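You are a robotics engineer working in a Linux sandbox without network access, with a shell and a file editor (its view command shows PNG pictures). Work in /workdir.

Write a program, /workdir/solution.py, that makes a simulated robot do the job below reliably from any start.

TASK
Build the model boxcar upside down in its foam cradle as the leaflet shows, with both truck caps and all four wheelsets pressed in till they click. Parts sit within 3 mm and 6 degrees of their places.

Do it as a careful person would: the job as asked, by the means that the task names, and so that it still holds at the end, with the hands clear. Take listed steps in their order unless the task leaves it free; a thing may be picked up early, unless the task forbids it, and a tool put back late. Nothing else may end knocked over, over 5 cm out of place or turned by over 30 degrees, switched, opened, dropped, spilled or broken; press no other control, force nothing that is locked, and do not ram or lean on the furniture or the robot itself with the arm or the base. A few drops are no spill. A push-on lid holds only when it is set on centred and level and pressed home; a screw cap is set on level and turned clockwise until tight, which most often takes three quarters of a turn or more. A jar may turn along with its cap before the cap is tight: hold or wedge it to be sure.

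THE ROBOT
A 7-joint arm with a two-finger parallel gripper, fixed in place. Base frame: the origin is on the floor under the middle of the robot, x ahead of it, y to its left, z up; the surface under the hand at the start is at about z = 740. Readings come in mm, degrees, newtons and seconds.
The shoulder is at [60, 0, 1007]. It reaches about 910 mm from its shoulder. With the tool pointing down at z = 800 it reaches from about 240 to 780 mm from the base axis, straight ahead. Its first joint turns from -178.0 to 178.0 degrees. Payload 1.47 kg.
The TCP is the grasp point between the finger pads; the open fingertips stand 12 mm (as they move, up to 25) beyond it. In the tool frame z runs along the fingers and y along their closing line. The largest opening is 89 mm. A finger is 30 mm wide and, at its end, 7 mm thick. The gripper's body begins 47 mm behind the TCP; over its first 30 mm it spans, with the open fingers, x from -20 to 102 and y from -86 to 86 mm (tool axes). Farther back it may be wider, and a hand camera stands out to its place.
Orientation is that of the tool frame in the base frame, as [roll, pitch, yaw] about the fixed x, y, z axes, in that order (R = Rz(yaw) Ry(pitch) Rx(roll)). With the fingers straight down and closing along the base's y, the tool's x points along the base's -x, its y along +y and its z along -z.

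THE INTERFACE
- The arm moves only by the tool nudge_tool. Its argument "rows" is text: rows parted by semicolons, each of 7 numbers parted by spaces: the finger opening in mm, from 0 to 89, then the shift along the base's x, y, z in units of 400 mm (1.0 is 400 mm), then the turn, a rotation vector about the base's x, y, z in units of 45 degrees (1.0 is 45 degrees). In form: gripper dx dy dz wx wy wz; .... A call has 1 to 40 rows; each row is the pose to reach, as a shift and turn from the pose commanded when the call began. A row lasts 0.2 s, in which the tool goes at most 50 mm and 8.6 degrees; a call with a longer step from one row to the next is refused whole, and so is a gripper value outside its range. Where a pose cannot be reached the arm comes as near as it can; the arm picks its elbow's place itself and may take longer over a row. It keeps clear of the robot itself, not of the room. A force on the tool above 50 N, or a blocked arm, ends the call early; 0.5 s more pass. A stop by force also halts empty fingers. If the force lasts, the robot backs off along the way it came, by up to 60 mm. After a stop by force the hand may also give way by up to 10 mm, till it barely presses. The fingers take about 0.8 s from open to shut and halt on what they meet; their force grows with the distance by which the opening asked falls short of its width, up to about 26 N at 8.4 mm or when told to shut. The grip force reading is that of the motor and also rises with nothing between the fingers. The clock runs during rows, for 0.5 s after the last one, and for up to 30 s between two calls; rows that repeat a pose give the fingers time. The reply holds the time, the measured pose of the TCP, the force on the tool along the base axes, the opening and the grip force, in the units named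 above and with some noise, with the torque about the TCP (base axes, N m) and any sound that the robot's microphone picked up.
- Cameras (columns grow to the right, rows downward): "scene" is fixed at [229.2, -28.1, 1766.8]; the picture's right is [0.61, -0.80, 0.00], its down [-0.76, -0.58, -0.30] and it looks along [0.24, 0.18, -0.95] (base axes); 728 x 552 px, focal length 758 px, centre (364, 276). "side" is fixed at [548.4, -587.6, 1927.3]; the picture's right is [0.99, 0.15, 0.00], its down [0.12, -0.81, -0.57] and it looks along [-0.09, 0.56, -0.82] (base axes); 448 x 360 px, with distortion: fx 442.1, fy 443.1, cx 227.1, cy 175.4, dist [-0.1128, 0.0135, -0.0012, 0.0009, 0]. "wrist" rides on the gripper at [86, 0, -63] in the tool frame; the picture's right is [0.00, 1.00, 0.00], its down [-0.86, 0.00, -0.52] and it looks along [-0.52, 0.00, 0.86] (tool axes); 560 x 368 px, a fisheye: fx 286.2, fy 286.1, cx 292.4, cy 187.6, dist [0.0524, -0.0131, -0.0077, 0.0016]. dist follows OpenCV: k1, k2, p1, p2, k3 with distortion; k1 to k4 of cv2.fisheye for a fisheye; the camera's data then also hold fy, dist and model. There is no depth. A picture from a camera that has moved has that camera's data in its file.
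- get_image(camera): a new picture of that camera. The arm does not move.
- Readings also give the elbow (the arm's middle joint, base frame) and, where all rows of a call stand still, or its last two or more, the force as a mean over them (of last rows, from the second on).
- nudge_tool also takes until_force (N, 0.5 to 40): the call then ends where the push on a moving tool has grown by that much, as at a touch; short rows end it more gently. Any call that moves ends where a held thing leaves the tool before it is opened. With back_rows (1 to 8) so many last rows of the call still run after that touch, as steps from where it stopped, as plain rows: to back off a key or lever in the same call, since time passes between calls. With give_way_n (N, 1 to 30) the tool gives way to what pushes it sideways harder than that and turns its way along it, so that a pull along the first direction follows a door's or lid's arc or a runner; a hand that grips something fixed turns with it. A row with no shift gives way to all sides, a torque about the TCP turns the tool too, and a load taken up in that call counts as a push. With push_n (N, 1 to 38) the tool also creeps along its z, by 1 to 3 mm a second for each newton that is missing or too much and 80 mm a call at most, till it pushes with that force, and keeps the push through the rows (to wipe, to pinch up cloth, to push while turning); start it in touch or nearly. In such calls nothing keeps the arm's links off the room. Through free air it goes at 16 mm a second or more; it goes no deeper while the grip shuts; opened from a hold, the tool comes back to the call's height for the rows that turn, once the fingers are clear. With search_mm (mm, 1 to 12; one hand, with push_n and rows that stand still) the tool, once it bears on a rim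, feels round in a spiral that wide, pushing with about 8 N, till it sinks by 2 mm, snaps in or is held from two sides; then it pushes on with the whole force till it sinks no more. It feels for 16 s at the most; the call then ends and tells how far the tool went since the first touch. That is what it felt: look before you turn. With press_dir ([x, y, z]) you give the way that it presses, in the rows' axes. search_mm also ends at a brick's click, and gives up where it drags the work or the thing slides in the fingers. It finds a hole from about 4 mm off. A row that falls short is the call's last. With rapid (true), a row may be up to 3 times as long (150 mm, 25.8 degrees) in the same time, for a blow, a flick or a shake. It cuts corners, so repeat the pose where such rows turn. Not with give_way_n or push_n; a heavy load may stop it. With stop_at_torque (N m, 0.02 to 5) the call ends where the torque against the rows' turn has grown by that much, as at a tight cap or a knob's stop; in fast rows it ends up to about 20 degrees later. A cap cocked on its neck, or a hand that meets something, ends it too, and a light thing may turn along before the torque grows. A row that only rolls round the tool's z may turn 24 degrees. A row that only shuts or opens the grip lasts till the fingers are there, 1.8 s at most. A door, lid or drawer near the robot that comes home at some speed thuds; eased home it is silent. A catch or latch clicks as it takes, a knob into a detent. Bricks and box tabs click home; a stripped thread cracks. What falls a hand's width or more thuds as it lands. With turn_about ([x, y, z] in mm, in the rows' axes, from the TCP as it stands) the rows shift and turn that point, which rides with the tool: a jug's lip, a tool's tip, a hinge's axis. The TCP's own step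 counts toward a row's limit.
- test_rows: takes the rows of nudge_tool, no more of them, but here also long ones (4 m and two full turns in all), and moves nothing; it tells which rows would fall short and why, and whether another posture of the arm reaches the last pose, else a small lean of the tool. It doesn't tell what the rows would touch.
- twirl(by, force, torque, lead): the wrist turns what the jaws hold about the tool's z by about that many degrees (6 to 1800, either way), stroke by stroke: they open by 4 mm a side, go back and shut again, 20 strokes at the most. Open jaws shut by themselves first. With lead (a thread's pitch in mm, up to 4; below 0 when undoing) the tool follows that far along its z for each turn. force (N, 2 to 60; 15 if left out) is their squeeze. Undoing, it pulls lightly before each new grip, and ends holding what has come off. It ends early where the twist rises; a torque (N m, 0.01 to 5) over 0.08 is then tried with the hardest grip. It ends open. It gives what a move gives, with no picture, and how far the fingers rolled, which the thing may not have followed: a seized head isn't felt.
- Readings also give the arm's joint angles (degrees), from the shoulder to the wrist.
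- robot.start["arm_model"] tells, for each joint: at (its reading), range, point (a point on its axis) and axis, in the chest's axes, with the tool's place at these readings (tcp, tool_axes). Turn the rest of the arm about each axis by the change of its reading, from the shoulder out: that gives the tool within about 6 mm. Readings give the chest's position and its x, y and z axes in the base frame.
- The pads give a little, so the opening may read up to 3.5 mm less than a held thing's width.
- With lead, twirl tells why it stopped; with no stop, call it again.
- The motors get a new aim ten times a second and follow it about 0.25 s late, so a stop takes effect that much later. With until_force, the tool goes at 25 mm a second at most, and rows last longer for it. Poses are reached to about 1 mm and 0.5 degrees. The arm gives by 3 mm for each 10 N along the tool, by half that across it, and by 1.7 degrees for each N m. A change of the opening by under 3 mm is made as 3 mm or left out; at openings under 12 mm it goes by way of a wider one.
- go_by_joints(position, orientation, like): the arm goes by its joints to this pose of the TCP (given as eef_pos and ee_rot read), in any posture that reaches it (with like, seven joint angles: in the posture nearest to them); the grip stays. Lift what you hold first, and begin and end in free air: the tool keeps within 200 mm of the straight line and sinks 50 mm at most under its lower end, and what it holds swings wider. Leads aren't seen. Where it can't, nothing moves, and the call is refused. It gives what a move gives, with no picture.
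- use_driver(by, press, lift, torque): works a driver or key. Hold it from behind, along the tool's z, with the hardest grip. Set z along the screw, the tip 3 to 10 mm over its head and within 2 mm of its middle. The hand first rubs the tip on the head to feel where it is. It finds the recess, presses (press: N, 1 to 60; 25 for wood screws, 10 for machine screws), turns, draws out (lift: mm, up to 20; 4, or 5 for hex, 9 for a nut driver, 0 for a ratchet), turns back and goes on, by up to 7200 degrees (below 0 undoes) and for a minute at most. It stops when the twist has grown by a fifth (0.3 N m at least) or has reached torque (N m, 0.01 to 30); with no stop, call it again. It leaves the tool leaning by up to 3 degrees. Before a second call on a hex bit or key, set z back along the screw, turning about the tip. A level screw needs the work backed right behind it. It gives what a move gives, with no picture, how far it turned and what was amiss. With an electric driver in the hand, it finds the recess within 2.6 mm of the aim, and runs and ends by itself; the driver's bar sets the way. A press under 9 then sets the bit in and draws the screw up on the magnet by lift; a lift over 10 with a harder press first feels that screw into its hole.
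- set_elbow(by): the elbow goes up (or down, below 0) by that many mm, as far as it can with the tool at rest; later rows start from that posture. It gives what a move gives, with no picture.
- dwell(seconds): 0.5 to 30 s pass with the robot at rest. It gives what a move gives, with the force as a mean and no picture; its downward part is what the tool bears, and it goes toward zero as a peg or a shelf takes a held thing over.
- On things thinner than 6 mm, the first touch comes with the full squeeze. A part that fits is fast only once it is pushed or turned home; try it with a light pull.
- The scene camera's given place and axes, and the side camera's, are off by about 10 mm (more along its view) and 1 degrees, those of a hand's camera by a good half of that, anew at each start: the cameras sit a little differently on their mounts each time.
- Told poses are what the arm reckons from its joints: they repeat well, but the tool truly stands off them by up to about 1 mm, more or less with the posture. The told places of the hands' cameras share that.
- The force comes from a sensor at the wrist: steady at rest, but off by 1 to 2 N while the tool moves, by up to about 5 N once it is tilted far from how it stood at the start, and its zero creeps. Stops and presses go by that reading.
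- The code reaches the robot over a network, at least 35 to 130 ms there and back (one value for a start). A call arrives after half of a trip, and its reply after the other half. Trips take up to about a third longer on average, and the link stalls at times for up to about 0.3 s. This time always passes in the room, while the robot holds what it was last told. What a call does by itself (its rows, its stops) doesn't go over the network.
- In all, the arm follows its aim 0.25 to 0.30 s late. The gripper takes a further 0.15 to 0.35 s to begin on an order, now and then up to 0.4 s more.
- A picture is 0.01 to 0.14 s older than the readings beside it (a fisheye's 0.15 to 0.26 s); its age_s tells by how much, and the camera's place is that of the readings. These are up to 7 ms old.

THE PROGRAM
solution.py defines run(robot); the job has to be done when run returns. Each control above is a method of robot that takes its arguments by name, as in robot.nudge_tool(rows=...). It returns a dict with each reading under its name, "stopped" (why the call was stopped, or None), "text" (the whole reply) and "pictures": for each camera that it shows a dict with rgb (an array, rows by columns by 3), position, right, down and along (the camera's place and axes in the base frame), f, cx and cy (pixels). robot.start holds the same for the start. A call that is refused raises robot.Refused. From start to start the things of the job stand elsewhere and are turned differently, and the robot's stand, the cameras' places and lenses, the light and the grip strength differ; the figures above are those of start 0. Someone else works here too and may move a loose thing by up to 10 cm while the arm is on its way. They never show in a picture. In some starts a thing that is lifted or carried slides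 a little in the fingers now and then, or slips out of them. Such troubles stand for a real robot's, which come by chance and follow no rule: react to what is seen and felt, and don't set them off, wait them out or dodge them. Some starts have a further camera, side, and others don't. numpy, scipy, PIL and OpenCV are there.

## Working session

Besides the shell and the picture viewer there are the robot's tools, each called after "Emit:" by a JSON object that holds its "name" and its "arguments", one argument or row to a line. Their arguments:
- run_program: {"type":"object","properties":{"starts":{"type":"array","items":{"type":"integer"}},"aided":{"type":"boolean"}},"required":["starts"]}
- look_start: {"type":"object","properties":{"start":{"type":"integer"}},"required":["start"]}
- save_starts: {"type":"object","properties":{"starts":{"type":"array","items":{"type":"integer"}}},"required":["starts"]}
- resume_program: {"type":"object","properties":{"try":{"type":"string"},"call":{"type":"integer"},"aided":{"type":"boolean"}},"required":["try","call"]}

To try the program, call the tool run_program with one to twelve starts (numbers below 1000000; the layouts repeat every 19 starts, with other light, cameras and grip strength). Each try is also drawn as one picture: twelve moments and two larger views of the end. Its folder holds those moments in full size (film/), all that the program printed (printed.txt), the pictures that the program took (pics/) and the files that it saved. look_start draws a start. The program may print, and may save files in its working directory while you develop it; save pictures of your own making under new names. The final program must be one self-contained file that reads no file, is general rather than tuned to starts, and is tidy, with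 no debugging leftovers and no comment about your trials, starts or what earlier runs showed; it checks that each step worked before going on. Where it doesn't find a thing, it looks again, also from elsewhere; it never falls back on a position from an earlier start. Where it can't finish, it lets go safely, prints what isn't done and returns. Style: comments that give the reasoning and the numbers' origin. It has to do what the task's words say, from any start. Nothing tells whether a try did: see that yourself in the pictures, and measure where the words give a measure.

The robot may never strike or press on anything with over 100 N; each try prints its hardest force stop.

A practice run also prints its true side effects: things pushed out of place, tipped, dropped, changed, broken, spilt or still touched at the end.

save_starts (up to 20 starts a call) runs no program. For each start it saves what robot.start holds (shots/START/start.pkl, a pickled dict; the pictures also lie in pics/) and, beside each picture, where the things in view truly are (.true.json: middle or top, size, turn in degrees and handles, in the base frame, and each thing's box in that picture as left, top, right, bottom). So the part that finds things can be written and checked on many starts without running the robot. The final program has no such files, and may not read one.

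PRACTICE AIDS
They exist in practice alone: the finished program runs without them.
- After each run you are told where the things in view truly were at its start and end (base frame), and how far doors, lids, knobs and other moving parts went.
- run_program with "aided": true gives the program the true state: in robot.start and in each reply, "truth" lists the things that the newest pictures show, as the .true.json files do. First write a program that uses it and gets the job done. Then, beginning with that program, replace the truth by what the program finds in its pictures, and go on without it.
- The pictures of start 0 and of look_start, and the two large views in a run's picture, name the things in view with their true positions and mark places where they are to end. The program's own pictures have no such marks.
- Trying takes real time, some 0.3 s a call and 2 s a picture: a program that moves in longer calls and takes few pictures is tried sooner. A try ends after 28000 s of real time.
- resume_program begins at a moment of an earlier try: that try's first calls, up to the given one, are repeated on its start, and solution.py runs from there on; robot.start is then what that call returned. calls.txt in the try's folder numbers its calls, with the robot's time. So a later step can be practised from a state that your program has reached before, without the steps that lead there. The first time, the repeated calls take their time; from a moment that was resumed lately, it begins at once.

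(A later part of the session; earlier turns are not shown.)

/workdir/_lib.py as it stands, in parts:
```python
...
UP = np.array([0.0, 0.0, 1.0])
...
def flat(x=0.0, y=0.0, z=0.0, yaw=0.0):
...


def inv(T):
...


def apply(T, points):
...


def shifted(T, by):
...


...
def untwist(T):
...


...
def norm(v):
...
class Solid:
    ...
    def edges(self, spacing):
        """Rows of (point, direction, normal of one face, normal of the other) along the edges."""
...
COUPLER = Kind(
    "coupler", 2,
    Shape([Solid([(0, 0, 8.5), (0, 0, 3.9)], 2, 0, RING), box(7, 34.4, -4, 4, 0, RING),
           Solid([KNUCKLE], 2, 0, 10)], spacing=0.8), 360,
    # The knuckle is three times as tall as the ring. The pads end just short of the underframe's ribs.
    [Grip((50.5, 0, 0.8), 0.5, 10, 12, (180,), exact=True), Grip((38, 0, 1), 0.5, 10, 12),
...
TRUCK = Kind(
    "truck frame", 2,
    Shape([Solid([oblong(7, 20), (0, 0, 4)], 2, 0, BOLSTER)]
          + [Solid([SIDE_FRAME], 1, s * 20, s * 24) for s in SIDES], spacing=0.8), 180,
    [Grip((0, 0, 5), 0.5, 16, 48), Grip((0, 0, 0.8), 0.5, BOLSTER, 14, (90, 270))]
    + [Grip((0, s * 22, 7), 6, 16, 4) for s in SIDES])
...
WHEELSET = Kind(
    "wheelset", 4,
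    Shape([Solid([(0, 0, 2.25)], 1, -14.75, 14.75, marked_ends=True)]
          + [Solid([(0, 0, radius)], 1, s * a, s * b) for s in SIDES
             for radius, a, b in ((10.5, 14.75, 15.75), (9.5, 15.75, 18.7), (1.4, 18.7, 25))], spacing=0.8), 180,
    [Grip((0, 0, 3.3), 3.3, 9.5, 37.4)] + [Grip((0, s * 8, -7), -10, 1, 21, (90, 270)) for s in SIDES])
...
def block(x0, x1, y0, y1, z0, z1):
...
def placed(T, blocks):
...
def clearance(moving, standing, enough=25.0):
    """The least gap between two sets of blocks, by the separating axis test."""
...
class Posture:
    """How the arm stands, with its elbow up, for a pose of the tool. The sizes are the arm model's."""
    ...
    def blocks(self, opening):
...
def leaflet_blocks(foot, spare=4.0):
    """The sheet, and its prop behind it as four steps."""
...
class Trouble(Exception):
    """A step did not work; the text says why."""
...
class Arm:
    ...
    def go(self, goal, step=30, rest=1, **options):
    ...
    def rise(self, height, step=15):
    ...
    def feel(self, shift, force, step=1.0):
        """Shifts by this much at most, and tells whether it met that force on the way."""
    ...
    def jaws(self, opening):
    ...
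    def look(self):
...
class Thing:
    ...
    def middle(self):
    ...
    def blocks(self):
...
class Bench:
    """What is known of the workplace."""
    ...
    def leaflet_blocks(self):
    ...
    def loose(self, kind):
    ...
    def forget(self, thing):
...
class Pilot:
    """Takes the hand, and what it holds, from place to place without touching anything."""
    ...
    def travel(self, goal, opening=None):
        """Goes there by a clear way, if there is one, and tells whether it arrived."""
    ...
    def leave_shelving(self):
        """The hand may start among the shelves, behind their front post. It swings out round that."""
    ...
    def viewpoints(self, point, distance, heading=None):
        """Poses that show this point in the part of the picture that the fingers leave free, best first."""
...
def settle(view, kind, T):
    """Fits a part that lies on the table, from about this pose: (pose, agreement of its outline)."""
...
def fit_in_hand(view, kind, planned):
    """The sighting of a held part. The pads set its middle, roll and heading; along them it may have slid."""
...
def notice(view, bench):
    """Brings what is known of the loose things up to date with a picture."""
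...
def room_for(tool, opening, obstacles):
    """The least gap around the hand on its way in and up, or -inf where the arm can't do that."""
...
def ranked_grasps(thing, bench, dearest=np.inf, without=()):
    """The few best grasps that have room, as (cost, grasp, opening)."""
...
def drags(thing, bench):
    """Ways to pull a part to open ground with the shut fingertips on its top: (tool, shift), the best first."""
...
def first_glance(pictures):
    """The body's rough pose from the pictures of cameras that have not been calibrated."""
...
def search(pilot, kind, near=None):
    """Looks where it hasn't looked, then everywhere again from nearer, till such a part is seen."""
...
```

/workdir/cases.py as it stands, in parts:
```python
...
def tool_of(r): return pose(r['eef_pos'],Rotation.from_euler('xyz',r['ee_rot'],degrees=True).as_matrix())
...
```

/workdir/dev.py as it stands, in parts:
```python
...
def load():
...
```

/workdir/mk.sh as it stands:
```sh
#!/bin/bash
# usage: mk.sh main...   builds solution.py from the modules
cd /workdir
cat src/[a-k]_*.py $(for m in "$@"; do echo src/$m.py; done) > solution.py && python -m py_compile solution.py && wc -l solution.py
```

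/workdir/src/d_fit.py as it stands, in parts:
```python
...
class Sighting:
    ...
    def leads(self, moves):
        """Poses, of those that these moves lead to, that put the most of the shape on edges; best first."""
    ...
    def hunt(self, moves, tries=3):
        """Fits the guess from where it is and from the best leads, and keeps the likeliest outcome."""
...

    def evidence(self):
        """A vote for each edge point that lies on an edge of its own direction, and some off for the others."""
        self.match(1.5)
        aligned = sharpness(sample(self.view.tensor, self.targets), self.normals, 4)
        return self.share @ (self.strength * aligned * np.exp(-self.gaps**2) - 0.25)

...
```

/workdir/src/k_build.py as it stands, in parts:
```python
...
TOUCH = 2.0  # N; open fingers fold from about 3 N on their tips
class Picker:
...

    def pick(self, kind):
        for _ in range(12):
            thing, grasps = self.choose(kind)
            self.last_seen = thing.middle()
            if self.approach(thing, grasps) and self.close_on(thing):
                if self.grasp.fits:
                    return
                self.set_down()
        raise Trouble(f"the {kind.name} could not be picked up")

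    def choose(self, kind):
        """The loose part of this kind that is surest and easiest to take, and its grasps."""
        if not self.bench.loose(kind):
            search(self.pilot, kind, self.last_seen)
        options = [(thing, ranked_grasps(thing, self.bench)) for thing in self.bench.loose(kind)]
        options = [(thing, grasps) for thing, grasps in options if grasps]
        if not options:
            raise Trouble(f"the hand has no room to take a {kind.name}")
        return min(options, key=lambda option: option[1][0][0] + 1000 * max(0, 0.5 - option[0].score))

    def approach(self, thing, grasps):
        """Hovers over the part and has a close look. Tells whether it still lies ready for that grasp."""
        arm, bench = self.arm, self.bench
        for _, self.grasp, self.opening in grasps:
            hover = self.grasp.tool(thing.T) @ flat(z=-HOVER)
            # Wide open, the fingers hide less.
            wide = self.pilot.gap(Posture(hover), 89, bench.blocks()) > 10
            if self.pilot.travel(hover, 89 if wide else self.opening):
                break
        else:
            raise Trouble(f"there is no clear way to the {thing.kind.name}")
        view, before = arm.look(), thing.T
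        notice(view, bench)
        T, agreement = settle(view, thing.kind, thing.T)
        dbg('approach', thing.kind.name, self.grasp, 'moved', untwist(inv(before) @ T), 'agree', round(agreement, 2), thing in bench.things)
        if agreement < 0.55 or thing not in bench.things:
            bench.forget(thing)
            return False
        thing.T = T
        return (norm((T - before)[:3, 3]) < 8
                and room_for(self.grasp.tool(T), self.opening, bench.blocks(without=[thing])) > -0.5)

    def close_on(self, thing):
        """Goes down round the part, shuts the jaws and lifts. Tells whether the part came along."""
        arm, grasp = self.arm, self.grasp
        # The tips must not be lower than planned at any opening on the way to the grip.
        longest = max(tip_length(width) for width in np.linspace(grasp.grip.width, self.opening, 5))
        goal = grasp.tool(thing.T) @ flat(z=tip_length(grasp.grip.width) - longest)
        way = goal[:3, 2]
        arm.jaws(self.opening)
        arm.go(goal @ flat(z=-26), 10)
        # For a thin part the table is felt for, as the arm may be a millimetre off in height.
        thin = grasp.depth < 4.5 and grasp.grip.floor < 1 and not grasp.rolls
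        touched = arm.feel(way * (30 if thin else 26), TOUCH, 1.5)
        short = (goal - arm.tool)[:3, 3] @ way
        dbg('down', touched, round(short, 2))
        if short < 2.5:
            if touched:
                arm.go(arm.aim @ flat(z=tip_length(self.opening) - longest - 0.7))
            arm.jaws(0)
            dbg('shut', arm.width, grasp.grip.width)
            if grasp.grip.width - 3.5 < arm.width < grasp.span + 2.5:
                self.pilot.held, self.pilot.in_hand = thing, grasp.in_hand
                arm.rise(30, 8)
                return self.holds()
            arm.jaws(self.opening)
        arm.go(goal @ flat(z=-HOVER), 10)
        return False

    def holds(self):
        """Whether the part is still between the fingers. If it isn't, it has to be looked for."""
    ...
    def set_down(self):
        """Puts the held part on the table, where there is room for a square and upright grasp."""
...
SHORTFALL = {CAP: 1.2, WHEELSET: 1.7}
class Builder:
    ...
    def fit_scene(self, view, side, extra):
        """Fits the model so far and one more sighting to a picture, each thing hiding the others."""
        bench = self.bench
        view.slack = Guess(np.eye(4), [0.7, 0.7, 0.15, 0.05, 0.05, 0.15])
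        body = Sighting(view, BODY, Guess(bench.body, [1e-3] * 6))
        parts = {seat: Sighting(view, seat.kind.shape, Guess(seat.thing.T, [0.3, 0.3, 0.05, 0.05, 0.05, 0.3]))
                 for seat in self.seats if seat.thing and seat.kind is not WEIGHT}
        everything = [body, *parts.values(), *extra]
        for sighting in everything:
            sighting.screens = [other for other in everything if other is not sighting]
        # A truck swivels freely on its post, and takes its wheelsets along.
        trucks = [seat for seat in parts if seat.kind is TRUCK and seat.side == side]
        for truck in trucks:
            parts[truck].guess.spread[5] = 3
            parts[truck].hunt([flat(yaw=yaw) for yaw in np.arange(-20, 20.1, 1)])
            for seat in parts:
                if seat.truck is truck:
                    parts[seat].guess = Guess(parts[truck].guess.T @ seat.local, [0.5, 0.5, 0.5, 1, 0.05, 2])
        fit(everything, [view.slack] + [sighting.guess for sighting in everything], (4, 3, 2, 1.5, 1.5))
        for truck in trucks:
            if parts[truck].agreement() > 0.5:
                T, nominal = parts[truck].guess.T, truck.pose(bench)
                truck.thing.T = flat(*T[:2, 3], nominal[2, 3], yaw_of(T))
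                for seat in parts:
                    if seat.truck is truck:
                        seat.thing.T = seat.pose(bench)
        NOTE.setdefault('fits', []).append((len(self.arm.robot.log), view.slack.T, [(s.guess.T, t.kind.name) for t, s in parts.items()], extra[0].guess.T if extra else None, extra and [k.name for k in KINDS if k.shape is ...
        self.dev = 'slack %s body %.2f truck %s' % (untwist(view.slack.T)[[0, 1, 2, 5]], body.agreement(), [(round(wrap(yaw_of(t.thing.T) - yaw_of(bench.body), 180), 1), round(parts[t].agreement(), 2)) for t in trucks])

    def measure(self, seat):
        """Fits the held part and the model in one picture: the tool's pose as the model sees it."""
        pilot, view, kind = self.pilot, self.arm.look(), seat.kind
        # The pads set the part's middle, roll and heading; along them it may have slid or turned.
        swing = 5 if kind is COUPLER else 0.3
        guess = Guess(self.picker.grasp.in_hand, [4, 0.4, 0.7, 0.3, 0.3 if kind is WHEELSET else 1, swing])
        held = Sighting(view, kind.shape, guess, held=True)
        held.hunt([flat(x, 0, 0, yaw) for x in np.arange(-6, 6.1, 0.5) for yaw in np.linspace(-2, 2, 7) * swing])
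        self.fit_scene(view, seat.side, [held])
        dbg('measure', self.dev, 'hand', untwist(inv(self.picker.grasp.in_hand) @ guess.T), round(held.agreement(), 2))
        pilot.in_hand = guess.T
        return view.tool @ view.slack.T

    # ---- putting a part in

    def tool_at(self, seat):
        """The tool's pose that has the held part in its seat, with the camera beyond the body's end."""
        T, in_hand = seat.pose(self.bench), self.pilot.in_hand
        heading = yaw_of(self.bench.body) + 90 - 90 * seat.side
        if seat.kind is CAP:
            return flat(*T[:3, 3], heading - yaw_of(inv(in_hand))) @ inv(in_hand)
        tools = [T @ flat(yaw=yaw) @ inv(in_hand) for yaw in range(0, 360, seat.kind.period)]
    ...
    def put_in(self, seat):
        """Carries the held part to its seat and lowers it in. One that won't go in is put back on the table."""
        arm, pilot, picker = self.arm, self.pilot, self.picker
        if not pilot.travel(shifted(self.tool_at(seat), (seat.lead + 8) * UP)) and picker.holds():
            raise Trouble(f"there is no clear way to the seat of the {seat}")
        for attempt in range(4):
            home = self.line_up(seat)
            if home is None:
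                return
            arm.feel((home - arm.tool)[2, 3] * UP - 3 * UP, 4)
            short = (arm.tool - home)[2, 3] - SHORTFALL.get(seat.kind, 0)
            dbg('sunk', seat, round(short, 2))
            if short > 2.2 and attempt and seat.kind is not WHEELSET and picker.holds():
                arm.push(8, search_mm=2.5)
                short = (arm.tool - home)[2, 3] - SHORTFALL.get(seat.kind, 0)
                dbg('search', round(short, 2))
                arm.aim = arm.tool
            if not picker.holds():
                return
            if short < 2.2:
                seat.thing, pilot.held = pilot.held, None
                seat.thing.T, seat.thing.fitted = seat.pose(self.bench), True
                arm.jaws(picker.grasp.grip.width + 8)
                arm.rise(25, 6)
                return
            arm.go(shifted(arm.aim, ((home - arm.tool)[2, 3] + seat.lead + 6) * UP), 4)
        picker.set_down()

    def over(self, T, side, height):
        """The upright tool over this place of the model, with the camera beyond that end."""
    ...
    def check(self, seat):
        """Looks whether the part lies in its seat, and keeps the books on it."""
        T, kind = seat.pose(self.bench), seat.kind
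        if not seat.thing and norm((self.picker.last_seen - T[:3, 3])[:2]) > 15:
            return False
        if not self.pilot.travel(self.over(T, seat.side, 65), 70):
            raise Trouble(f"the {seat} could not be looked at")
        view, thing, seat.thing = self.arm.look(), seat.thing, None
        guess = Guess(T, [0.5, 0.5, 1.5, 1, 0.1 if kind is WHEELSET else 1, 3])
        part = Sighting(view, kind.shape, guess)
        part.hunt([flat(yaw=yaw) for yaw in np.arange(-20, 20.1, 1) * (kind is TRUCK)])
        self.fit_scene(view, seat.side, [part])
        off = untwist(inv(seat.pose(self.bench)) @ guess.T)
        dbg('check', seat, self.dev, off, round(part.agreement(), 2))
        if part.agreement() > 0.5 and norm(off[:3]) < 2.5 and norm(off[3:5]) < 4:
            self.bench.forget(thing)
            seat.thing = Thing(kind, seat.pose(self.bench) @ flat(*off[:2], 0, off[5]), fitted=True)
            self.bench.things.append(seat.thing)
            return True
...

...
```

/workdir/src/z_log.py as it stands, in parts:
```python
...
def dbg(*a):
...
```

```bash
cd /workdir; python - <<'E'
p='src/k_build.py'; s=open(p).read()
a=s.index('    def pick('); b=s.index('    def approach(')
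s=s[:a]+'''    def pick(self, kind):
        for _ in range(14):
            thing, grasps = self.choose(kind)
            self.last_seen = thing.middle()
            if not grasps:
                self.drag(thing)
            elif self.approach(thing, grasps) and self.close_on(thing):
                if self.grasp.fits:
                    return
                self.set_down()
        raise Trouble(f"the {kind.name} could not be picked up")

    def choose(self, kind):
        """The loose part of this kind that is surest and easiest to take, and its grasps."""
        if not self.bench.loose(kind):
            search(self.pilot, kind, self.last_seen)
        options = [(thing, ranked_grasps(thing, self.bench)) for thing in self.bench.loose(kind)]
        return min(options, key=lambda option: (option[1][0][0] if option[1] else 250)
                   + 2000 * max(0, 0.5 - option[0].score))

    def confirm(self, thing):
        """Has a close look at the part. Tells whether it still lies where it was last seen."""
        view, before = self.arm.look(), thing.T
        notice(view, self.bench)
        T, agreement = settle(view, thing.kind, thing.T)
        dbg('approach', thing.kind.name, self.grasp, 'moved', untwist(inv(before) @ T), 'agree', round(agreement, 2), thing in self.bench.things)
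        if agreement < 0.55 or thing not in self.bench.things:
            self.bench.forget(thing)
            return False
        thing.T = T
        return norm((T - before)[:3, 3]) < 8

    def drag(self, thing):
        """Pulls a part that the jaws can't get round out to open ground."""
        arm, pilot = self.arm, self.pilot
        if any(map(pilot.travel, itertools.islice(pilot.viewpoints(thing.middle(), 170), 4))):
            arm.jaws(89)
            if not self.confirm(thing):
                return
        for tool, shift in itertools.islice(drags(thing, self.bench), 4):
            if pilot.travel(tool @ flat(z=-12), 0):
                if arm.feel(-18 * UP * abs(tool[2, 2]), TOUCH):
                    # By the arm's give, 1.5 mm further down it bears with about 5 N.
                    arm.go(shifted(arm.aim, -1.5 * UP))
                    arm.go(shifted(arm.aim, shift), 5)
                    thing.T = shifted(thing.T, shift)
                dbg('drag', thing.kind.name, shift, arm.stopped, (arm.tool - tool)[:3, 3])
                arm.rise(30, 8)
                return
        raise Trouble(f"the hand has no room to take the {thing.kind.name}")

'''+s[b:]
a=s.index('        view, before = arm.look(), thing.T'); b=s.index('    def close_on(')
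s=s[:a]+'''        return self.confirm(thing) and room_for(self.grasp.tool(thing.T), self.opening, bench.blocks(without=[thing])) > -0.5

'''+s[b:]
s=s.replace('''            parts[truck].hunt([flat(yaw=yaw) for yaw in np.arange(-20, 20.1, 1)])
''','''            parts[truck].swivel()
''')
s=s.replace('''        part.hunt([flat(yaw=yaw) for yaw in np.arange(-20, 20.1, 1) * (kind is TRUCK)])
''','''        if kind is TRUCK:
            part.swivel()
''')
a=s.index('        pilot, view, kind = self.pilot, self.arm.look(), seat.kind'); b=s.index('    # ---- putting a part in')
s=s[:a]+'''        view = self.arm.look()
        held = fit_in_hand(view, seat.kind, self.picker.grasp.in_hand)
        self.fit_scene(view, seat.side, [held])
        dbg('measure', self.dev, 'hand', untwist(inv(self.picker.grasp.in_hand) @ held.guess.T), round(held.agreement(), 2))
        self.pilot.in_hand = held.guess.T
        return view.tool @ view.slack.T

'''+s[b:]
s=s.replace('''            arm.feel((home - arm.tool)[2, 3] * UP - 3 * UP, 4)
''','''            # A coupler that lands on the post would soon swing in the jaws.
            arm.feel((home - arm.tool)[2, 3] * UP - 3 * UP, TOUCH if seat.kind is COUPLER else 4)
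''')
s=s.replace('''            if short > 2.2 and attempt and seat.kind is not WHEELSET and picker.holds():''','''            # Once it is well on the post, a part finds the rest of its way by itself.
            allowed = max(2.2, seat.lead / 2 - 1)
            if short > allowed and attempt and seat.kind not in (WHEELSET, COUPLER) and picker.holds():''')
s=s.replace('''            if short < 2.2:
''','''            if short < allowed:
''')
s=s.replace('''        if not self.pilot.travel(self.over(T, seat.side, 65), 70):
            raise Trouble(f"the {seat} could not be looked at")''','''        where = self.over(T @ flat(40), -seat.side, 65) if kind is COUPLER else self.over(T, seat.side, 65)
        if not self.pilot.travel(where, 70):
            raise Trouble(f"the {seat} could not be looked at")''')
s=s.replace('''        if part.agreement() > 0.5 and norm(off[:3]) < 2.5 and norm(off[3:5]) < 4:
''','''        # Heights are seen only to about 2 mm. A part that has to click is then felt for anyway.
        seen = part.agreement() > 0.5 and norm(off[:3] * [1, 1, 0.7]) < 2.5 and norm(off[3:5]) < 4
        if seen or thing and kind in SHORTFALL:
''')
s=s.replace("flat(*off[:2], 0, off[5]), fitted=True)","flat(*off[:2] * seen, 0, off[5] * seen), fitted=True)")
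open(p,'w').write(s)
p='src/d_fit.py'; s=open(p).read()
s=s.replace('''    def evidence(self):''','''    def swivel(self):
        """Turns the guess about its z to where the shape lies best on the edges."""
        self.guess.T = self.guess.prior = next(self.leads([flat(yaw=yaw) for yaw in range(-25, 26)]), self.guess.T)

    def evidence(self):''')
open(p,'w').write(s)
E
./mk.sh y5 z_log; cat > t_escape.py <<'E'
import sys; sys.path.insert(0,'/workdir/v')
from cases import *
from ik import fk,step
ref=pickle.load(open('v/ref.pkl','rb'))
SS={int(s):pickle.load(open(f'shots/{s}/start.pkl','rb')) for s in os.listdir('shots')}; SS[64]=pickle.load(open('runs/015_start64/log.pkl','rb'))['start']
class A:
    def follow(self,P): self.P=P
for s,S in SS.items():
    true=Bench(ref[s%19][0]); true.leaflet=ref[s%19][1]; T=tool_of(S)
    if apply(inv(true.frame),T[:3,3])[0]>-325: continue
    a=A(); a.aim=T; b=Bench(first_glance(S['pictures'].values())[0]); Pilot(a,b).leave_shelving()
    post=placed(true.frame,block(-445,-410,-210,-175,0,900))
    print(s,apply(inv(true.frame),T[:3,3]).round(),len(a.P),apply(inv(true.frame),a.P[-1][:3,3])[:2].round(),[round(clearance(Posture(P).blocks(89),post,99)) for P in [T]+a.P][:8],round(min(clearance(Posture(P).blocks(89),true.leaflet_blocks(),99) for P in a.P)))
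E
python t_escape.py
```

```text
1891 solution.py
134 [-334. -210.  324.] 5 [-259. -216.] [2, 17, 32, 47, 62, 77] 99
137 [-333. -168.  299.] 5 [-258. -168.] [1, 11, 22, 32, 46, 61] 99
113 [-369. -304.  294.] 8 [-249. -304.] [22, 22, 30, 41, 52, 62, 73, 83] 99
156 [-338. -246.  286.] 7 [-234. -236.] [0, 15, 30, 44, 57, 72, 87, 99] 99
109 [-412.  -33.  376.] 12 [-237.   -2.] [-2, 9, 20, 31, 42, 52, 63, 74] 99
118 [-332.  -65.  361.] 6 [-244.  -66.] [28, 41, 51, 61, 70, 80, 90] 99
111 [-335. -156.  277.] 6 [-246. -144.] [-9, -2, 13, 28, 43, 58, 73] 99
150 [-473.  -26.  376.] 17 [-238.   55.] [-18, -8, 2, 13, 23, 33, 43, 53] 76
154 [-327. -136.  294.] 6 [-242. -115.] [-8, 4, 17, 32, 47, 62, 77] 99
18 [-334. -269.  313.] 5 [-259. -269.] [9, 20, 34, 49, 64, 79] 99
127 [-332. -141.  301.] 6 [-246. -130.] [-13, -2, 13, 28, 43, 58, 73] 99
135 [-332. -219.  345.] 4 [-272. -224.] [4, 19, 34, 49, 64] 99
64 [-487.  -45.  375.] 18 [-234.   32.] [-47, -36, -26, -16, -6, 5, 15, 25] 75
```

Emit:
{"name": "run_program", "arguments": {
  "starts": [40,53,58,60,61,63,64,65,66,69,70,71]
}}

```text
start 40: the program ran to its end; ended at 1201 s after 636 calls; force stops 0; side effects: none; picture: runs/020_start40/film.png
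truly, at the start (base frame, mm): steel weight middle [343.0, 503.0, 744.0], turned 165.0 degrees; underframe middle [276.0, 288.0, 746.0], turned -50.0 degrees; knuckle coupler middle [270.0, 466.0, 745.0], turned -154.0 degrees; truck frame middle [762.0, 105.0, 748.0], turned 103.0 degrees; knuckle coupler middle [171.0, 419.0, 745.0], turned -136.0 degrees; truck frame middle [748.0, -17.0, 748.0], turned 86.0 degrees; truck cap middle [183.0, 284.0, 745.0], turned 168.0 degrees; wheelset middle [508.0, 19.0, 752.0], turned 90.0 degrees; wheelset middle [454.0, 60.0, 750.0], turned -149.0 degrees; truck cap middle [128.0, 358.0, 745.0], turned -30.0 degrees; wheelset middle [514.0, -56.0, 752.0], turned -31.0 degrees; wheelset middle [601.0, 17.0, 750.0], turned -169.0 degrees; boxcar leaflet middle [574.0, 306.0, 885.0], turned -47.0 degrees; boxcar body middle [460.0, 233.0, 785.0], turned -45.0 degrees
truly, at the end (base frame, mm): steel weight middle [460.0, 234.0, 808.0], turned 135.0 degrees; underframe middle [460.0, 234.0, 810.0], turned 135.0 degrees; knuckle coupler middle [530.0, 164.0, 805.0], turned -45.0 degrees; truck frame middle [403.0, 290.0, 819.0], turned 135.0 degrees; knuckle coupler middle [390.0, 304.0, 813.0], turned 135.0 degrees; truck frame middle [516.0, 177.0, 819.0], turned 135.0 degrees; truck cap middle [404.0, 291.0, 823.0], turned -126.0 degrees; wheelset middle [529.0, 164.0, 822.0], turned -45.0 degrees; wheelset middle [504.0, 190.0, 822.0], turned 135.0 degrees; truck cap middle [517.0, 177.0, 822.0], turned -156.0 degrees; wheelset middle [391.0, 303.0, 822.0], turned 135.0 degrees; wheelset middle [416.0, 277.0, 822.0], turned -46.0 degrees; boxcar body middle [460.0, 234.0, 785.0], turned -45.0 degrees; boxcar leaflet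 middle [574.0, 306.0, 885.0], turned -47.0 degrees; wheelset holder middle [570.0, -52.0, 743.0], turned -47.0 degrees; medium stone pier middle [760.0, -95.0, 782.0], turned -45.0 degrees
LOST underframe 69 [ -0.77  -0.01 121.26]
LOST coupler 170 [130.81 -99.84 116.76]
LOST truck frame 368 [359.6  -28.91  58.36]
cpu 210 calls 636 pics 105

start 53: the program ran to its end; ended at 1162 s after 648 calls; force stops 0; side effects: none; picture: runs/020_start53/film.png
truly, at the start (base frame, mm): steel weight middle [570.0, 407.0, 744.0], turned 17.0 degrees; underframe middle [425.0, 79.0, 746.0], turned -77.0 degrees; knuckle coupler middle [378.0, 410.0, 745.0], turned -1.0 degrees; truck frame middle [651.0, -243.0, 748.0], turned -1.0 degrees; knuckle coupler middle [385.0, 333.0, 745.0], turned 139.0 degrees; truck frame middle [601.0, -155.0, 748.0], turned 155.0 degrees; truck cap middle [459.0, 444.0, 745.0], turned 33.0 degrees; wheelset middle [506.0, -227.0, 750.0], turned 88.0 degrees; wheelset middle [378.0, -111.0, 750.0], turned -163.0 degrees; truck cap middle [401.0, 267.0, 745.0], turned 133.0 degrees; wheelset middle [512.0, -137.0, 750.0], turned 66.0 degrees; wheelset middle [392.0, -241.0, 750.0], turned -147.0 degrees; coach bolt middle [455.0, 713.0, 1109.0], turned -63.0 degrees; hinge middle [645.0, 635.0, 1101.0], turned -82.0 degrees
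truly, at the end (base frame, mm): steel weight middle [541.0, 91.0, 808.0], turned 90.0 degrees; underframe middle [541.0, 90.0, 810.0], turned 90.0 degrees; knuckle coupler middle [541.0, -9.0, 813.0], turned -90.0 degrees; truck frame middle [541.0, 170.0, 819.0], turned -94.0 degrees; knuckle coupler middle [541.0, 189.0, 813.0], turned 89.0 degrees; truck frame middle [541.0, 10.0, 819.0], turned 103.0 degrees; truck cap middle [541.0, 10.0, 822.0], turned 28.0 degrees; wheelset middle [542.0, 188.0, 822.0], turned -94.0 degrees; wheelset middle [539.0, 152.0, 822.0], turned -94.0 degrees; truck cap middle [541.0, 170.0, 822.0], turned -171.0 degrees; wheelset middle [450.0, -32.0, 750.0], turned -113.0 degrees; wheelset middle [452.0, 30.0, 750.0], turned -143.0 degrees; boxcar body middle [541.0, 90.0, 785.0], turned -90.0 degrees; wheelset holder middle [430.0, -160.0, 743.0], turned -90.0 degrees; boxcar leaflet middle [668.0, 120.0, 885.0], turned -90.0 degrees; medium stone pier middle [520.0, -355.0, 782.0], turned -90.0 degrees
TROUBLE the wheelset at the right end would not go home 2
cpu 206 calls 648 pics 127

start 58: the program ran to its end; ended at 878 s after 486 calls; force stops 0; side effects: none; picture: runs/020_start58/film.png
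truly, at the start (base frame, mm): steel weight middle [318.0, 576.0, 744.0], turned -127.0 degrees; underframe middle [291.0, 287.0, 746.0], turned 162.0 degrees; knuckle coupler middle [69.0, 479.0, 745.0], turned 9.0 degrees; truck frame middle [567.0, 172.0, 748.0], turned 101.0 degrees; knuckle coupler middle [193.0, 568.0, 745.0], turned 155.0 degrees; truck frame middle [431.0, 74.0, 748.0], turned 124.0 degrees; truck cap middle [84.0, 424.0, 745.0], turned -176.0 degrees; wheelset middle [380.0, 136.0, 750.0], turned 16.0 degrees; wheelset middle [543.0, -9.0, 750.0], turned 58.0 degrees; truck cap middle [116.0, 626.0, 745.0], turned -66.0 degrees; wheelset middle [620.0, 54.0, 750.0], turned -150.0 degrees; wheelset middle [517.0, 222.0, 750.0], turned 131.0 degrees; coach bolt middle [-112.0, 756.0, 1109.0], turned -18.0 degrees
truly, at the end (base frame, mm): steel weight middle [389.0, 376.0, 808.0], turned -45.0 degrees; underframe middle [389.0, 376.0, 810.0], turned -45.0 degrees; knuckle coupler middle [319.0, 446.0, 813.0], turned 135.0 degrees; truck frame middle [445.0, 320.0, 819.0], turned -46.0 degrees; knuckle coupler middle [459.0, 307.0, 813.0], turned -46.0 degrees; truck frame middle [332.0, 432.0, 819.0], turned -44.0 degrees; truck cap middle [332.0, 433.0, 822.0], turned -108.0 degrees; wheelset middle [345.0, 420.0, 822.0], turned 136.0 degrees; wheelset middle [319.0, 445.0, 822.0], turned 136.0 degrees; truck cap middle [445.0, 320.0, 822.0], turned -177.0 degrees; wheelset middle [458.0, 307.0, 822.0], turned 134.0 degrees; wheelset middle [433.0, 333.0, 822.0], turned 134.0 degrees; boxcar body middle [389.0, 376.0, 785.0], turned -45.0 degrees; boxcar leaflet middle [542.0, 414.0, 885.0], turned -45.0 degrees; wheelset holder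 middle [488.0, 120.0, 743.0], turned -45.0 degrees; medium stone pier middle [689.0, 46.0, 782.0], turned -45.0 degrees
cpu 132 calls 486 pics 79

start 60: the program ran to its end; ended at 473 s after 181 calls; force stops 0; side effects: none; picture: runs/020_start60/film.png
truly, at the start (base frame, mm): steel weight middle [416.0, 544.0, 744.0], turned -109.0 degrees; underframe middle [422.0, 193.0, 746.0], turned 138.0 degrees; knuckle coupler middle [317.0, 438.0, 745.0], turned 170.0 degrees; truck frame middle [557.0, 177.0, 748.0], turned 132.0 degrees; knuckle coupler middle [434.0, 295.0, 745.0], turned 97.0 degrees; truck frame middle [739.0, 75.0, 748.0], turned -105.0 degrees; truck cap middle [194.0, 471.0, 745.0], turned 114.0 degrees; wheelset middle [655.0, -80.0, 750.0], turned 140.0 degrees; wheelset middle [787.0, 197.0, 750.0], turned -39.0 degrees; truck cap middle [392.0, 455.0, 745.0], turned -31.0 degrees; wheelset middle [745.0, -36.0, 750.0], turned 68.0 degrees; wheelset middle [880.0, 111.0, 750.0], turned 32.0 degrees; wheelset holder middle [629.0, 49.0, 743.0], turned -45.0 degrees
truly, at the end (base frame, mm): steel weight middle [531.0, 304.0, 808.0], turned -45.0 degrees; underframe middle [456.0, 236.0, 750.0], turned -35.0 degrees; knuckle coupler middle [317.0, 438.0, 745.0], turned 170.0 degrees; truck frame middle [556.0, 176.0, 748.0], turned 134.0 degrees; knuckle coupler middle [434.0, 295.0, 746.0], turned 97.0 degrees; truck frame middle [739.0, 75.0, 748.0], turned -105.0 degrees; truck cap middle [194.0, 471.0, 745.0], turned 114.0 degrees; wheelset middle [655.0, -80.0, 750.0], turned 140.0 degrees; wheelset middle [787.0, 197.0, 750.0], turned -39.0 degrees; truck cap middle [392.0, 455.0, 745.0],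 turned -31.0 degrees; wheelset middle [745.0, -36.0, 750.0], turned 68.0 degrees; wheelset middle [880.0, 111.0, 750.0], turned 32.0 degrees; tall stone pier middle [880.0, 25.0, 790.0], turned -45.0 degrees; medium stone pier middle [831.0, -25.0, 782.0], turned -45.0 degrees; wheelset holder middle [629.0, 49.0, 743.0], turned -45.0 degrees; stone abutment middle [788.0, -81.0, 770.0], turned -45.0 degrees
LOST underframe 89 [ -0.09  -5.88 121.76]
TROUBLE no loose underframe was found 11
cpu 232 calls 181 pics 44

start 61: the program ran to its end; ended at 847 s after 445 calls; force stops 0; side effects: none; picture: runs/020_start61/film.png
truly, at the start (base frame, mm): steel weight middle [240.0, 423.0, 744.0], turned -42.0 degrees; underframe middle [375.0, 251.0, 746.0], turned -52.0 degrees; knuckle coupler middle [347.0, 184.0, 745.0], turned 148.0 degrees; truck frame middle [759.0, -90.0, 748.0], turned 43.0 degrees; knuckle coupler middle [362.0, 391.0, 745.0], turned 115.0 degrees; truck frame middle [547.0, -43.0, 748.0], turned -149.0 degrees; truck cap middle [282.0, 462.0, 745.0], turned -96.0 degrees; wheelset middle [509.0, 98.0, 750.0], turned 77.0 degrees; wheelset middle [485.0, 31.0, 750.0], turned 77.0 degrees; truck cap middle [374.0, 487.0, 745.0], turned -47.0 degrees; wheelset middle [716.0, -155.0, 750.0], turned 125.0 degrees; wheelset middle [789.0, 121.0, 750.0], turned -173.0 degrees; boxcar body middle [530.0, 233.0, 785.0], turned -45.0 degrees; boxcar leaflet middle [630.0, 334.0, 885.0], turned -45.0 degrees
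truly, at the end (base frame, mm): steel weight middle [531.0, 234.0, 808.0], turned 135.0 degrees; underframe middle [531.0, 234.0, 810.0], turned -45.0 degrees; knuckle coupler middle [462.0, 303.0, 813.0], turned 134.0 degrees; truck frame middle [587.0, 177.0, 819.0], turned -45.0 degrees; knuckle coupler middle [601.0, 164.0, 813.0], turned -45.0 degrees; truck frame middle [474.0, 290.0, 819.0], turned -45.0 degrees; truck cap middle [588.0, 177.0, 822.0], turned -176.0 degrees; wheelset middle [461.0, 303.0, 822.0], turned -45.0 degrees; wheelset middle [486.0, 277.0, 822.0], turned 135.0 degrees; truck cap middle [474.0, 290.0, 822.0], turned 28.0 degrees; wheelset middle [575.0, 190.0, 822.0], turned -45.0 degrees; wheelset middle [600.0, 165.0, 822.0], turned 135.0 degrees; boxcar body middle [531.0, 234.0, 785.0], turned -45.0 degrees; boxcar leaflet middle [630.0, 334.0, 885.0], turned -45.0 degrees; wheelset holder middle [629.0, -21.0, 743.0], turned -45.0 degrees; medium stone pier middle [831.0, -95.0, 782.0], turned -45.0 degrees
cpu 135 calls 445 pics 71

start 63: the program ran to its end; ended at 834 s after 449 calls; force stops 0; side effects: none; picture: runs/020_start63/film.png
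truly, at the start (base frame, mm): steel weight middle [296.0, 554.0, 744.0], turned -89.0 degrees; underframe middle [274.0, 225.0, 746.0], turned 136.0 degrees; knuckle coupler middle [322.0, 262.0, 745.0], turned -51.0 degrees; truck frame middle [697.0, -10.0, 748.0], turned -45.0 degrees; knuckle coupler middle [235.0, 422.0, 745.0], turned -156.0 degrees; truck frame middle [556.0, 138.0, 748.0], turned 168.0 degrees; truck cap middle [154.0, 474.0, 745.0], turned -157.0 degrees; wheelset middle [686.0, 107.0, 750.0], turned 0.0 degrees; wheelset middle [595.0, -19.0, 750.0], turned 111.0 degrees; truck cap middle [386.0, 61.0, 745.0], turned 55.0 degrees; wheelset middle [482.0, -40.0, 750.0], turned 107.0 degrees; wheelset middle [416.0, 118.0, 752.0], turned -129.0 degrees; boxcar body middle [424.0, 269.0, 785.0], turned -45.0 degrees; wheelset holder middle [477.0, 65.0, 743.0], turned -45.0 degrees; boxcar leaflet middle [516.0, 368.0, 885.0], turned -44.0 degrees
truly, at the end (base frame, mm): underframe middle [425.0, 270.0, 810.0], turned 135.0 degrees; knuckle coupler middle [495.0, 200.0, 813.0], turned -46.0 degrees; truck frame middle [482.0, 213.0, 819.0], turned 133.0 degrees; knuckle coupler middle [355.0, 339.0, 813.0], turned 135.0 degrees; truck frame middle [368.0, 326.0, 819.0], turned -45.0 degrees; truck cap middle [482.0, 213.0, 822.0], turned 112.0 degrees; wheelset middle [381.0, 313.0, 822.0], turned 135.0 degrees; wheelset middle [469.0, 226.0, 822.0], turned 133.0 degrees; truck cap middle [368.0, 326.0, 822.0], turned 173.0 degrees; wheelset middle [355.0, 339.0, 822.0], turned -44.0 degrees; wheelset middle [494.0, 200.0, 822.0], turned -47.0 degrees; boxcar body middle [425.0, 269.0, 785.0], turned -45.0 degrees; boxcar leaflet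 middle [516.0, 368.0, 885.0], turned -44.0 degrees; wheelset holder middle [476.0, 66.0, 743.0], turned -45.0 degrees; medium stone pier middle [725.0, -60.0, 782.0], turned -45.0 degrees; tall stone pier middle [774.0, -10.0, 790.0], turned -45.0 degrees
cpu 125 calls 449 pics 76

start 64: the program ran to its end; ended at 813 s after 426 calls; force stops 0; side effects: none; picture: runs/020_start64/film.png
truly, at the start (base frame, mm): steel weight middle [320.0, 397.0, 744.0], turned 142.0 degrees; underframe middle [438.0, 110.0, 746.0], turned 138.0 degrees; knuckle coupler middle [318.0, 226.0, 745.0], turned 26.0 degrees; truck frame middle [643.0, 10.0, 748.0], turned 59.0 degrees; knuckle coupler middle [282.0, 310.0, 745.0], turned -57.0 degrees; truck frame middle [867.0, 38.0, 748.0], turned 157.0 degrees; truck cap middle [231.0, 198.0, 745.0], turned -161.0 degrees; wheelset middle [431.0, 10.0, 750.0], turned 96.0 degrees; wheelset middle [726.0, -44.0, 750.0], turned -101.0 degrees; truck cap middle [393.0, 324.0, 745.0], turned -1.0 degrees; wheelset middle [763.0, -4.0, 750.0], turned 31.0 degrees; wheelset middle [585.0, -150.0, 750.0], turned -136.0 degrees; coach bolt middle [29.0, 544.0, 1109.0], turned -18.0 degrees; hinge middle [218.0, 623.0, 1101.0], turned -37.0 degrees
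truly, at the end (base frame, mm): steel weight middle [532.0, 163.0, 808.0], turned 135.0 degrees; underframe middle [531.0, 163.0, 810.0], turned -45.0 degrees; knuckle coupler middle [601.0, 93.0, 813.0], turned -45.0 degrees; truck frame middle [475.0, 219.0, 819.0], turned 135.0 degrees; knuckle coupler middle [462.0, 233.0, 813.0], turned 135.0 degrees; truck frame middle [588.0, 107.0, 819.0], turned 135.0 degrees; truck cap middle [475.0, 220.0, 823.0], turned -61.0 degrees; wheelset middle [431.0, 10.0, 750.0], turned 96.0 degrees; wheelset middle [575.0, 120.0, 822.0], turned 135.0 degrees; truck cap middle [588.0, 107.0, 822.0], turned 119.0 degrees; wheelset middle [488.0, 207.0, 822.0], turned 135.0 degrees; wheelset middle [462.0, 232.0, 822.0], turned -45.0 degrees; wheelset holder middle [629.0, -92.0, 743.0], turned -45.0 degrees; medium stone pier middle [831.0, -166.0, 782.0], turned -45.0 degrees; boxcar body middle [531.0, 163.0, 785.0], turned -45.0 degrees; tall stone pier middle [880.0, -117.0, 790.0], turned -45.0 degrees
TROUBLE the hand has no room to take the wheelset 1
cpu 150 calls 426 pics 70

start 65: the program ran to its end; ended at 869 s after 455 calls; force stops 0; side effects: none; picture: runs/020_start65/film.png
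truly, at the start (base frame, mm): steel weight middle [297.0, 341.0, 744.0], turned -129.0 degrees; underframe middle [326.0, 132.0, 746.0], turned -34.0 degrees; knuckle coupler middle [186.0, 295.0, 745.0], turned 41.0 degrees; truck frame middle [603.0, 83.0, 748.0], turned -61.0 degrees; knuckle coupler middle [361.0, 346.0, 745.0], turned -132.0 degrees; truck frame middle [757.0, 146.0, 748.0], turned -142.0 degrees; truck cap middle [453.0, 137.0, 745.0], turned 109.0 degrees; wheelset middle [626.0, -151.0, 750.0], turned 58.0 degrees; wheelset middle [498.0, 94.0, 750.0], turned -70.0 degrees; truck cap middle [168.0, 344.0, 745.0], turned -175.0 degrees; wheelset middle [723.0, -12.0, 750.0], turned -89.0 degrees; wheelset middle [675.0, -15.0, 751.0], turned 68.0 degrees; wheelset holder middle [559.0, -21.0, 743.0], turned -45.0 degrees; boxcar body middle [460.0, 233.0, 785.0], turned -45.0 degrees; stone abutment middle [718.0, -152.0, 770.0], turned -45.0 degrees; medium stone pier middle [760.0, -95.0, 782.0], turned -45.0 degrees
truly, at the end (base frame, mm): underframe middle [461.0, 234.0, 810.0], turned 135.0 degrees; knuckle coupler middle [391.0, 303.0, 813.0], turned 136.0 degrees; truck frame middle [404.0, 290.0, 819.0], turned 137.0 degrees; knuckle coupler middle [531.0, 164.0, 813.0], turned -44.0 degrees; truck frame middle [517.0, 177.0, 819.0], turned -45.0 degrees; truck cap middle [517.0, 177.0, 822.0], turned -172.0 degrees; wheelset middle [417.0, 278.0, 822.0], turned 137.0 degrees; wheelset middle [391.0, 302.0, 822.0], turned 137.0 degrees; truck cap middle [404.0, 290.0, 822.0], turned -94.0 degrees; wheelset middle [530.0, 164.0, 822.0], turned 135.0 degrees; wheelset middle [504.0, 190.0, 822.0], turned -45.0 degrees; boxcar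 body middle [461.0, 233.0, 785.0], turned -45.0 degrees; boxcar leaflet middle [526.0, 358.0, 885.0], turned -44.0 degrees; wheelset holder middle [559.0, -21.0, 743.0], turned -45.0 degrees; medium stone pier middle [760.0, -95.0, 782.0], turned -45.0 degrees; tall stone pier middle [810.0, -46.0, 790.0], turned -45.0 degrees
cpu 137 calls 455 pics 74

start 66: the program ran to its end; ended at 1234 s after 690 calls; force stops 0; side effects: none; picture: runs/020_start66/film.png
truly, at the start (base frame, mm): steel weight middle [215.0, 385.0, 744.0], turned 35.0 degrees; underframe middle [351.0, 184.0, 746.0], turned -46.0 degrees; knuckle coupler middle [295.0, 339.0, 745.0], turned 67.0 degrees; truck frame middle [475.0, 50.0, 748.0], turned 149.0 degrees; knuckle coupler middle [247.0, 497.0, 745.0], turned 60.0 degrees; truck frame middle [709.0, 16.0, 748.0], turned -18.0 degrees; truck cap middle [341.0, 598.0, 745.0], turned 36.0 degrees; wheelset middle [601.0, 153.0, 750.0], turned 27.0 degrees; wheelset middle [768.0, 214.0, 750.0], turned -90.0 degrees; truck cap middle [187.0, 580.0, 745.0], turned -123.0 degrees; wheelset middle [455.0, 170.0, 752.0], turned -163.0 degrees; wheelset middle [559.0, -37.0, 750.0], turned 42.0 degrees; hinge middle [148.0, 764.0, 1101.0], turned -37.0 degrees
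truly, at the end (base frame, mm): steel weight middle [461.0, 305.0, 808.0], turned 135.0 degrees; underframe middle [460.0, 305.0, 810.0], turned 135.0 degrees; knuckle coupler middle [391.0, 374.0, 813.0], turned 135.0 degrees; truck frame middle [404.0, 361.0, 819.0], turned -43.0 degrees; knuckle coupler middle [531.0, 235.0, 813.0], turned -45.0 degrees; truck frame middle [517.0, 248.0, 819.0], turned 137.0 degrees; truck cap middle [404.0, 361.0, 822.0], turned 57.0 degrees; wheelset middle [391.0, 374.0, 822.0], turned 137.0 degrees; wheelset middle [588.0, 176.0, 750.0], turned -44.0 degrees; truck cap middle [517.0, 248.0, 822.0], turned 126.0 degrees; wheelset middle [418.0, 218.0, 750.0], turned -73.0 degrees; wheelset middle [417.0, 349.0, 822.0], turned 137.0 degrees; boxcar body middle [460.0, 305.0, 785.0], turned -45.0 degrees; wheelset holder middle [518.0, 119.0, 743.0], turned -45.0 degrees; boxcar leaflet middle [554.0, 398.0, 885.0], turned -44.0 degrees; medium stone pier middle [760.0, -25.0, 782.0], turned -45.0 degrees
TROUBLE the wheelset at the right end would not go home 2
cpu 188 calls 690 pics 131

start 69: the program ran to its end; ended at 826 s after 444 calls; force stops 0; side effects: none; picture: runs/020_start69/film.png
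truly, at the start (base frame, mm): steel weight middle [417.0, 11.0, 744.0], turned -123.0 degrees; underframe middle [353.0, -168.0, 746.0], turned -92.0 degrees; knuckle coupler middle [312.0, -2.0, 745.0], turned -37.0 degrees; truck frame middle [456.0, -396.0, 748.0], turned 81.0 degrees; knuckle coupler middle [259.0, -61.0, 745.0], turned -90.0 degrees; truck frame middle [438.0, -497.0, 748.0], turned 27.0 degrees; truck cap middle [540.0, 67.0, 745.0], turned -95.0 degrees; wheelset middle [339.0, -340.0, 750.0], turned 91.0 degrees; wheelset middle [560.0, -524.0, 750.0], turned -45.0 degrees; truck cap middle [345.0, 145.0, 745.0], turned 165.0 degrees; wheelset middle [281.0, -212.0, 750.0], turned -74.0 degrees; wheelset middle [286.0, -595.0, 750.0], turned 102.0 degrees; boxcar leaflet middle [581.0, -210.0, 885.0], turned -90.0 degrees; hinge middle [545.0, 335.0, 1101.0], turned -82.0 degrees; boxcar body middle [440.0, -210.0, 785.0], turned -90.0 degrees
truly, at the end (base frame, mm): steel weight middle [441.0, -210.0, 808.0], turned -90.0 degrees; underframe middle [441.0, -211.0, 810.0], turned -90.0 degrees; knuckle coupler middle [441.0, -112.0, 813.0], turned 90.0 degrees; truck frame middle [441.0, -290.0, 819.0], turned 91.0 degrees; knuckle coupler middle [441.0, -309.0, 813.0], turned -90.0 degrees; truck frame middle [441.0, -130.0, 819.0], turned 90.0 degrees; truck cap middle [441.0, -130.0, 822.0], turned -92.0 degrees; wheelset middle [441.0, -112.0, 822.0], turned -90.0 degrees; wheelset middle [442.0, -308.0, 822.0], turned -89.0 degrees; truck cap middle [441.0, -290.0, 822.0], turned 167.0 degrees; wheelset middle [441.0, -148.0, 822.0], turned 90.0 degrees; wheelset middle [441.0, -272.0, 822.0], turned 91.0 degrees; boxcar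 body middle [441.0, -210.0, 785.0], turned -90.0 degrees; boxcar leaflet middle [581.0, -210.0, 885.0], turned -90.0 degrees; wheelset holder middle [330.0, -460.0, 743.0], turned -90.0 degrees; medium stone pier middle [420.0, -655.0, 782.0], turned -90.0 degrees
cpu 137 calls 444 pics 72

start 70: the program ran to its end; ended at 902 s after 476 calls; force stops 0; side effects: none; picture: runs/020_start70/film.png
truly, at the start (base frame, mm): steel weight middle [161.0, 480.0, 744.0], turned 58.0 degrees; underframe middle [301.0, 279.0, 746.0], turned -35.0 degrees; knuckle coupler middle [341.0, 345.0, 745.0], turned 122.0 degrees; truck frame middle [745.0, 206.0, 748.0], turned 105.0 degrees; knuckle coupler middle [82.0, 492.0, 745.0], turned -76.0 degrees; truck frame middle [628.0, 233.0, 748.0], turned 134.0 degrees; truck cap middle [191.0, 389.0, 745.0], turned -39.0 degrees; wheelset middle [455.0, 71.0, 750.0], turned 48.0 degrees; wheelset middle [539.0, 211.0, 750.0], turned -19.0 degrees; truck cap middle [208.0, 703.0, 745.0], turned -19.0 degrees; wheelset middle [596.0, 20.0, 750.0], turned -48.0 degrees; wheelset middle [647.0, 64.0, 750.0], turned -61.0 degrees; boxcar body middle [389.0, 375.0, 785.0], turned -45.0 degrees; hinge middle [77.0, 835.0, 1101.0], turned -37.0 degrees; boxcar leaflet middle [489.0, 475.0, 885.0], turned -45.0 degrees
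truly, at the end (base frame, mm): steel weight middle [390.0, 376.0, 808.0], turned 135.0 degrees; underframe middle [389.0, 376.0, 810.0], turned 135.0 degrees; knuckle coupler middle [459.0, 306.0, 805.0], turned -46.0 degrees; truck frame middle [446.0, 319.0, 819.0], turned -45.0 degrees; knuckle coupler middle [320.0, 446.0, 813.0], turned 135.0 degrees; truck frame middle [333.0, 432.0, 819.0], turned -46.0 degrees; truck cap middle [333.0, 432.0, 822.0], turned 53.0 degrees; wheelset middle [345.0, 419.0, 822.0], turned 134.0 degrees; wheelset middle [320.0, 445.0, 822.0], turned 134.0 degrees; truck cap middle [446.0, 319.0, 822.0], turned -117.0 degrees; wheelset middle [433.0, 332.0, 822.0], turned 135.0 degrees; wheelset middle [458.0, 306.0, 822.0], turned 134.0 degrees; boxcar body middle [389.0, 376.0, 785.0], turned -45.0 degrees; boxcar leaflet middle [489.0, 475.0, 885.0], turned -45.0 degrees; wheelset holder middle [488.0, 120.0, 743.0], turned -45.0 degrees; medium stone pier middle [689.0, 46.0, 782.0], turned -45.0 degrees
LOST coupler 132 [ -9.28 -87.    71.76]
cpu 136 calls 476 pics 78

start 71: the program ran to its end; ended at 879 s after 449 calls; force stops 0; side effects: none; picture: runs/020_start71/film.png
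truly, at the start (base frame, mm): steel weight middle [456.0, 463.0, 744.0], turned 71.0 degrees; underframe middle [459.0, 45.0, 746.0], turned -43.0 degrees; knuckle coupler middle [440.0, 323.0, 745.0], turned 61.0 degrees; truck frame middle [698.0, 67.0, 748.0], turned 100.0 degrees; knuckle coupler middle [256.0, 340.0, 745.0], turned 131.0 degrees; truck frame middle [800.0, 7.0, 748.0], turned -21.0 degrees; truck cap middle [328.0, 302.0, 745.0], turned 56.0 degrees; wheelset middle [541.0, 79.0, 750.0], turned -130.0 degrees; wheelset middle [827.0, -79.0, 750.0], turned -158.0 degrees; truck cap middle [393.0, 475.0, 745.0], turned 121.0 degrees; wheelset middle [419.0, 203.0, 750.0], turned 47.0 degrees; wheelset middle [695.0, -149.0, 750.0], turned 7.0 degrees; hinge middle [254.0, 658.0, 1101.0], turned -37.0 degrees; boxcar leaflet middle [666.0, 298.0, 885.0], turned -45.0 degrees; boxcar body middle [566.0, 198.0, 785.0], turned -45.0 degrees
truly, at the end (base frame, mm): steel weight middle [567.0, 198.0, 808.0], turned -45.0 degrees; underframe middle [566.0, 198.0, 810.0], turned 135.0 degrees; knuckle coupler middle [636.0, 129.0, 813.0], turned -45.0 degrees; truck frame middle [510.0, 255.0, 819.0], turned -45.0 degrees; knuckle coupler middle [497.0, 268.0, 813.0], turned 135.0 degrees; truck frame middle [623.0, 142.0, 819.0], turned -43.0 degrees; truck cap middle [510.0, 255.0, 822.0], turned 150.0 degrees; wheelset middle [497.0, 268.0, 822.0], turned 135.0 degrees; wheelset middle [610.0, 154.0, 822.0], turned 137.0 degrees; truck cap middle [623.0, 142.0, 822.0], turned 34.0 degrees; wheelset middle [636.0, 130.0, 822.0], turned 137.0 degrees; wheelset middle [522.0, 242.0, 822.0], turned 135.0 degrees; boxcar body middle [567.0,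 198.0, 785.0], turned -45.0 degrees; boxcar leaflet middle [666.0, 298.0, 885.0], turned -45.0 degrees; wheelset holder middle [665.0, -56.0, 743.0], turned -45.0 degrees; medium stone pier middle [866.0, -131.0, 782.0], turned -45.0 degrees
cpu 137 calls 449 pics 71
```

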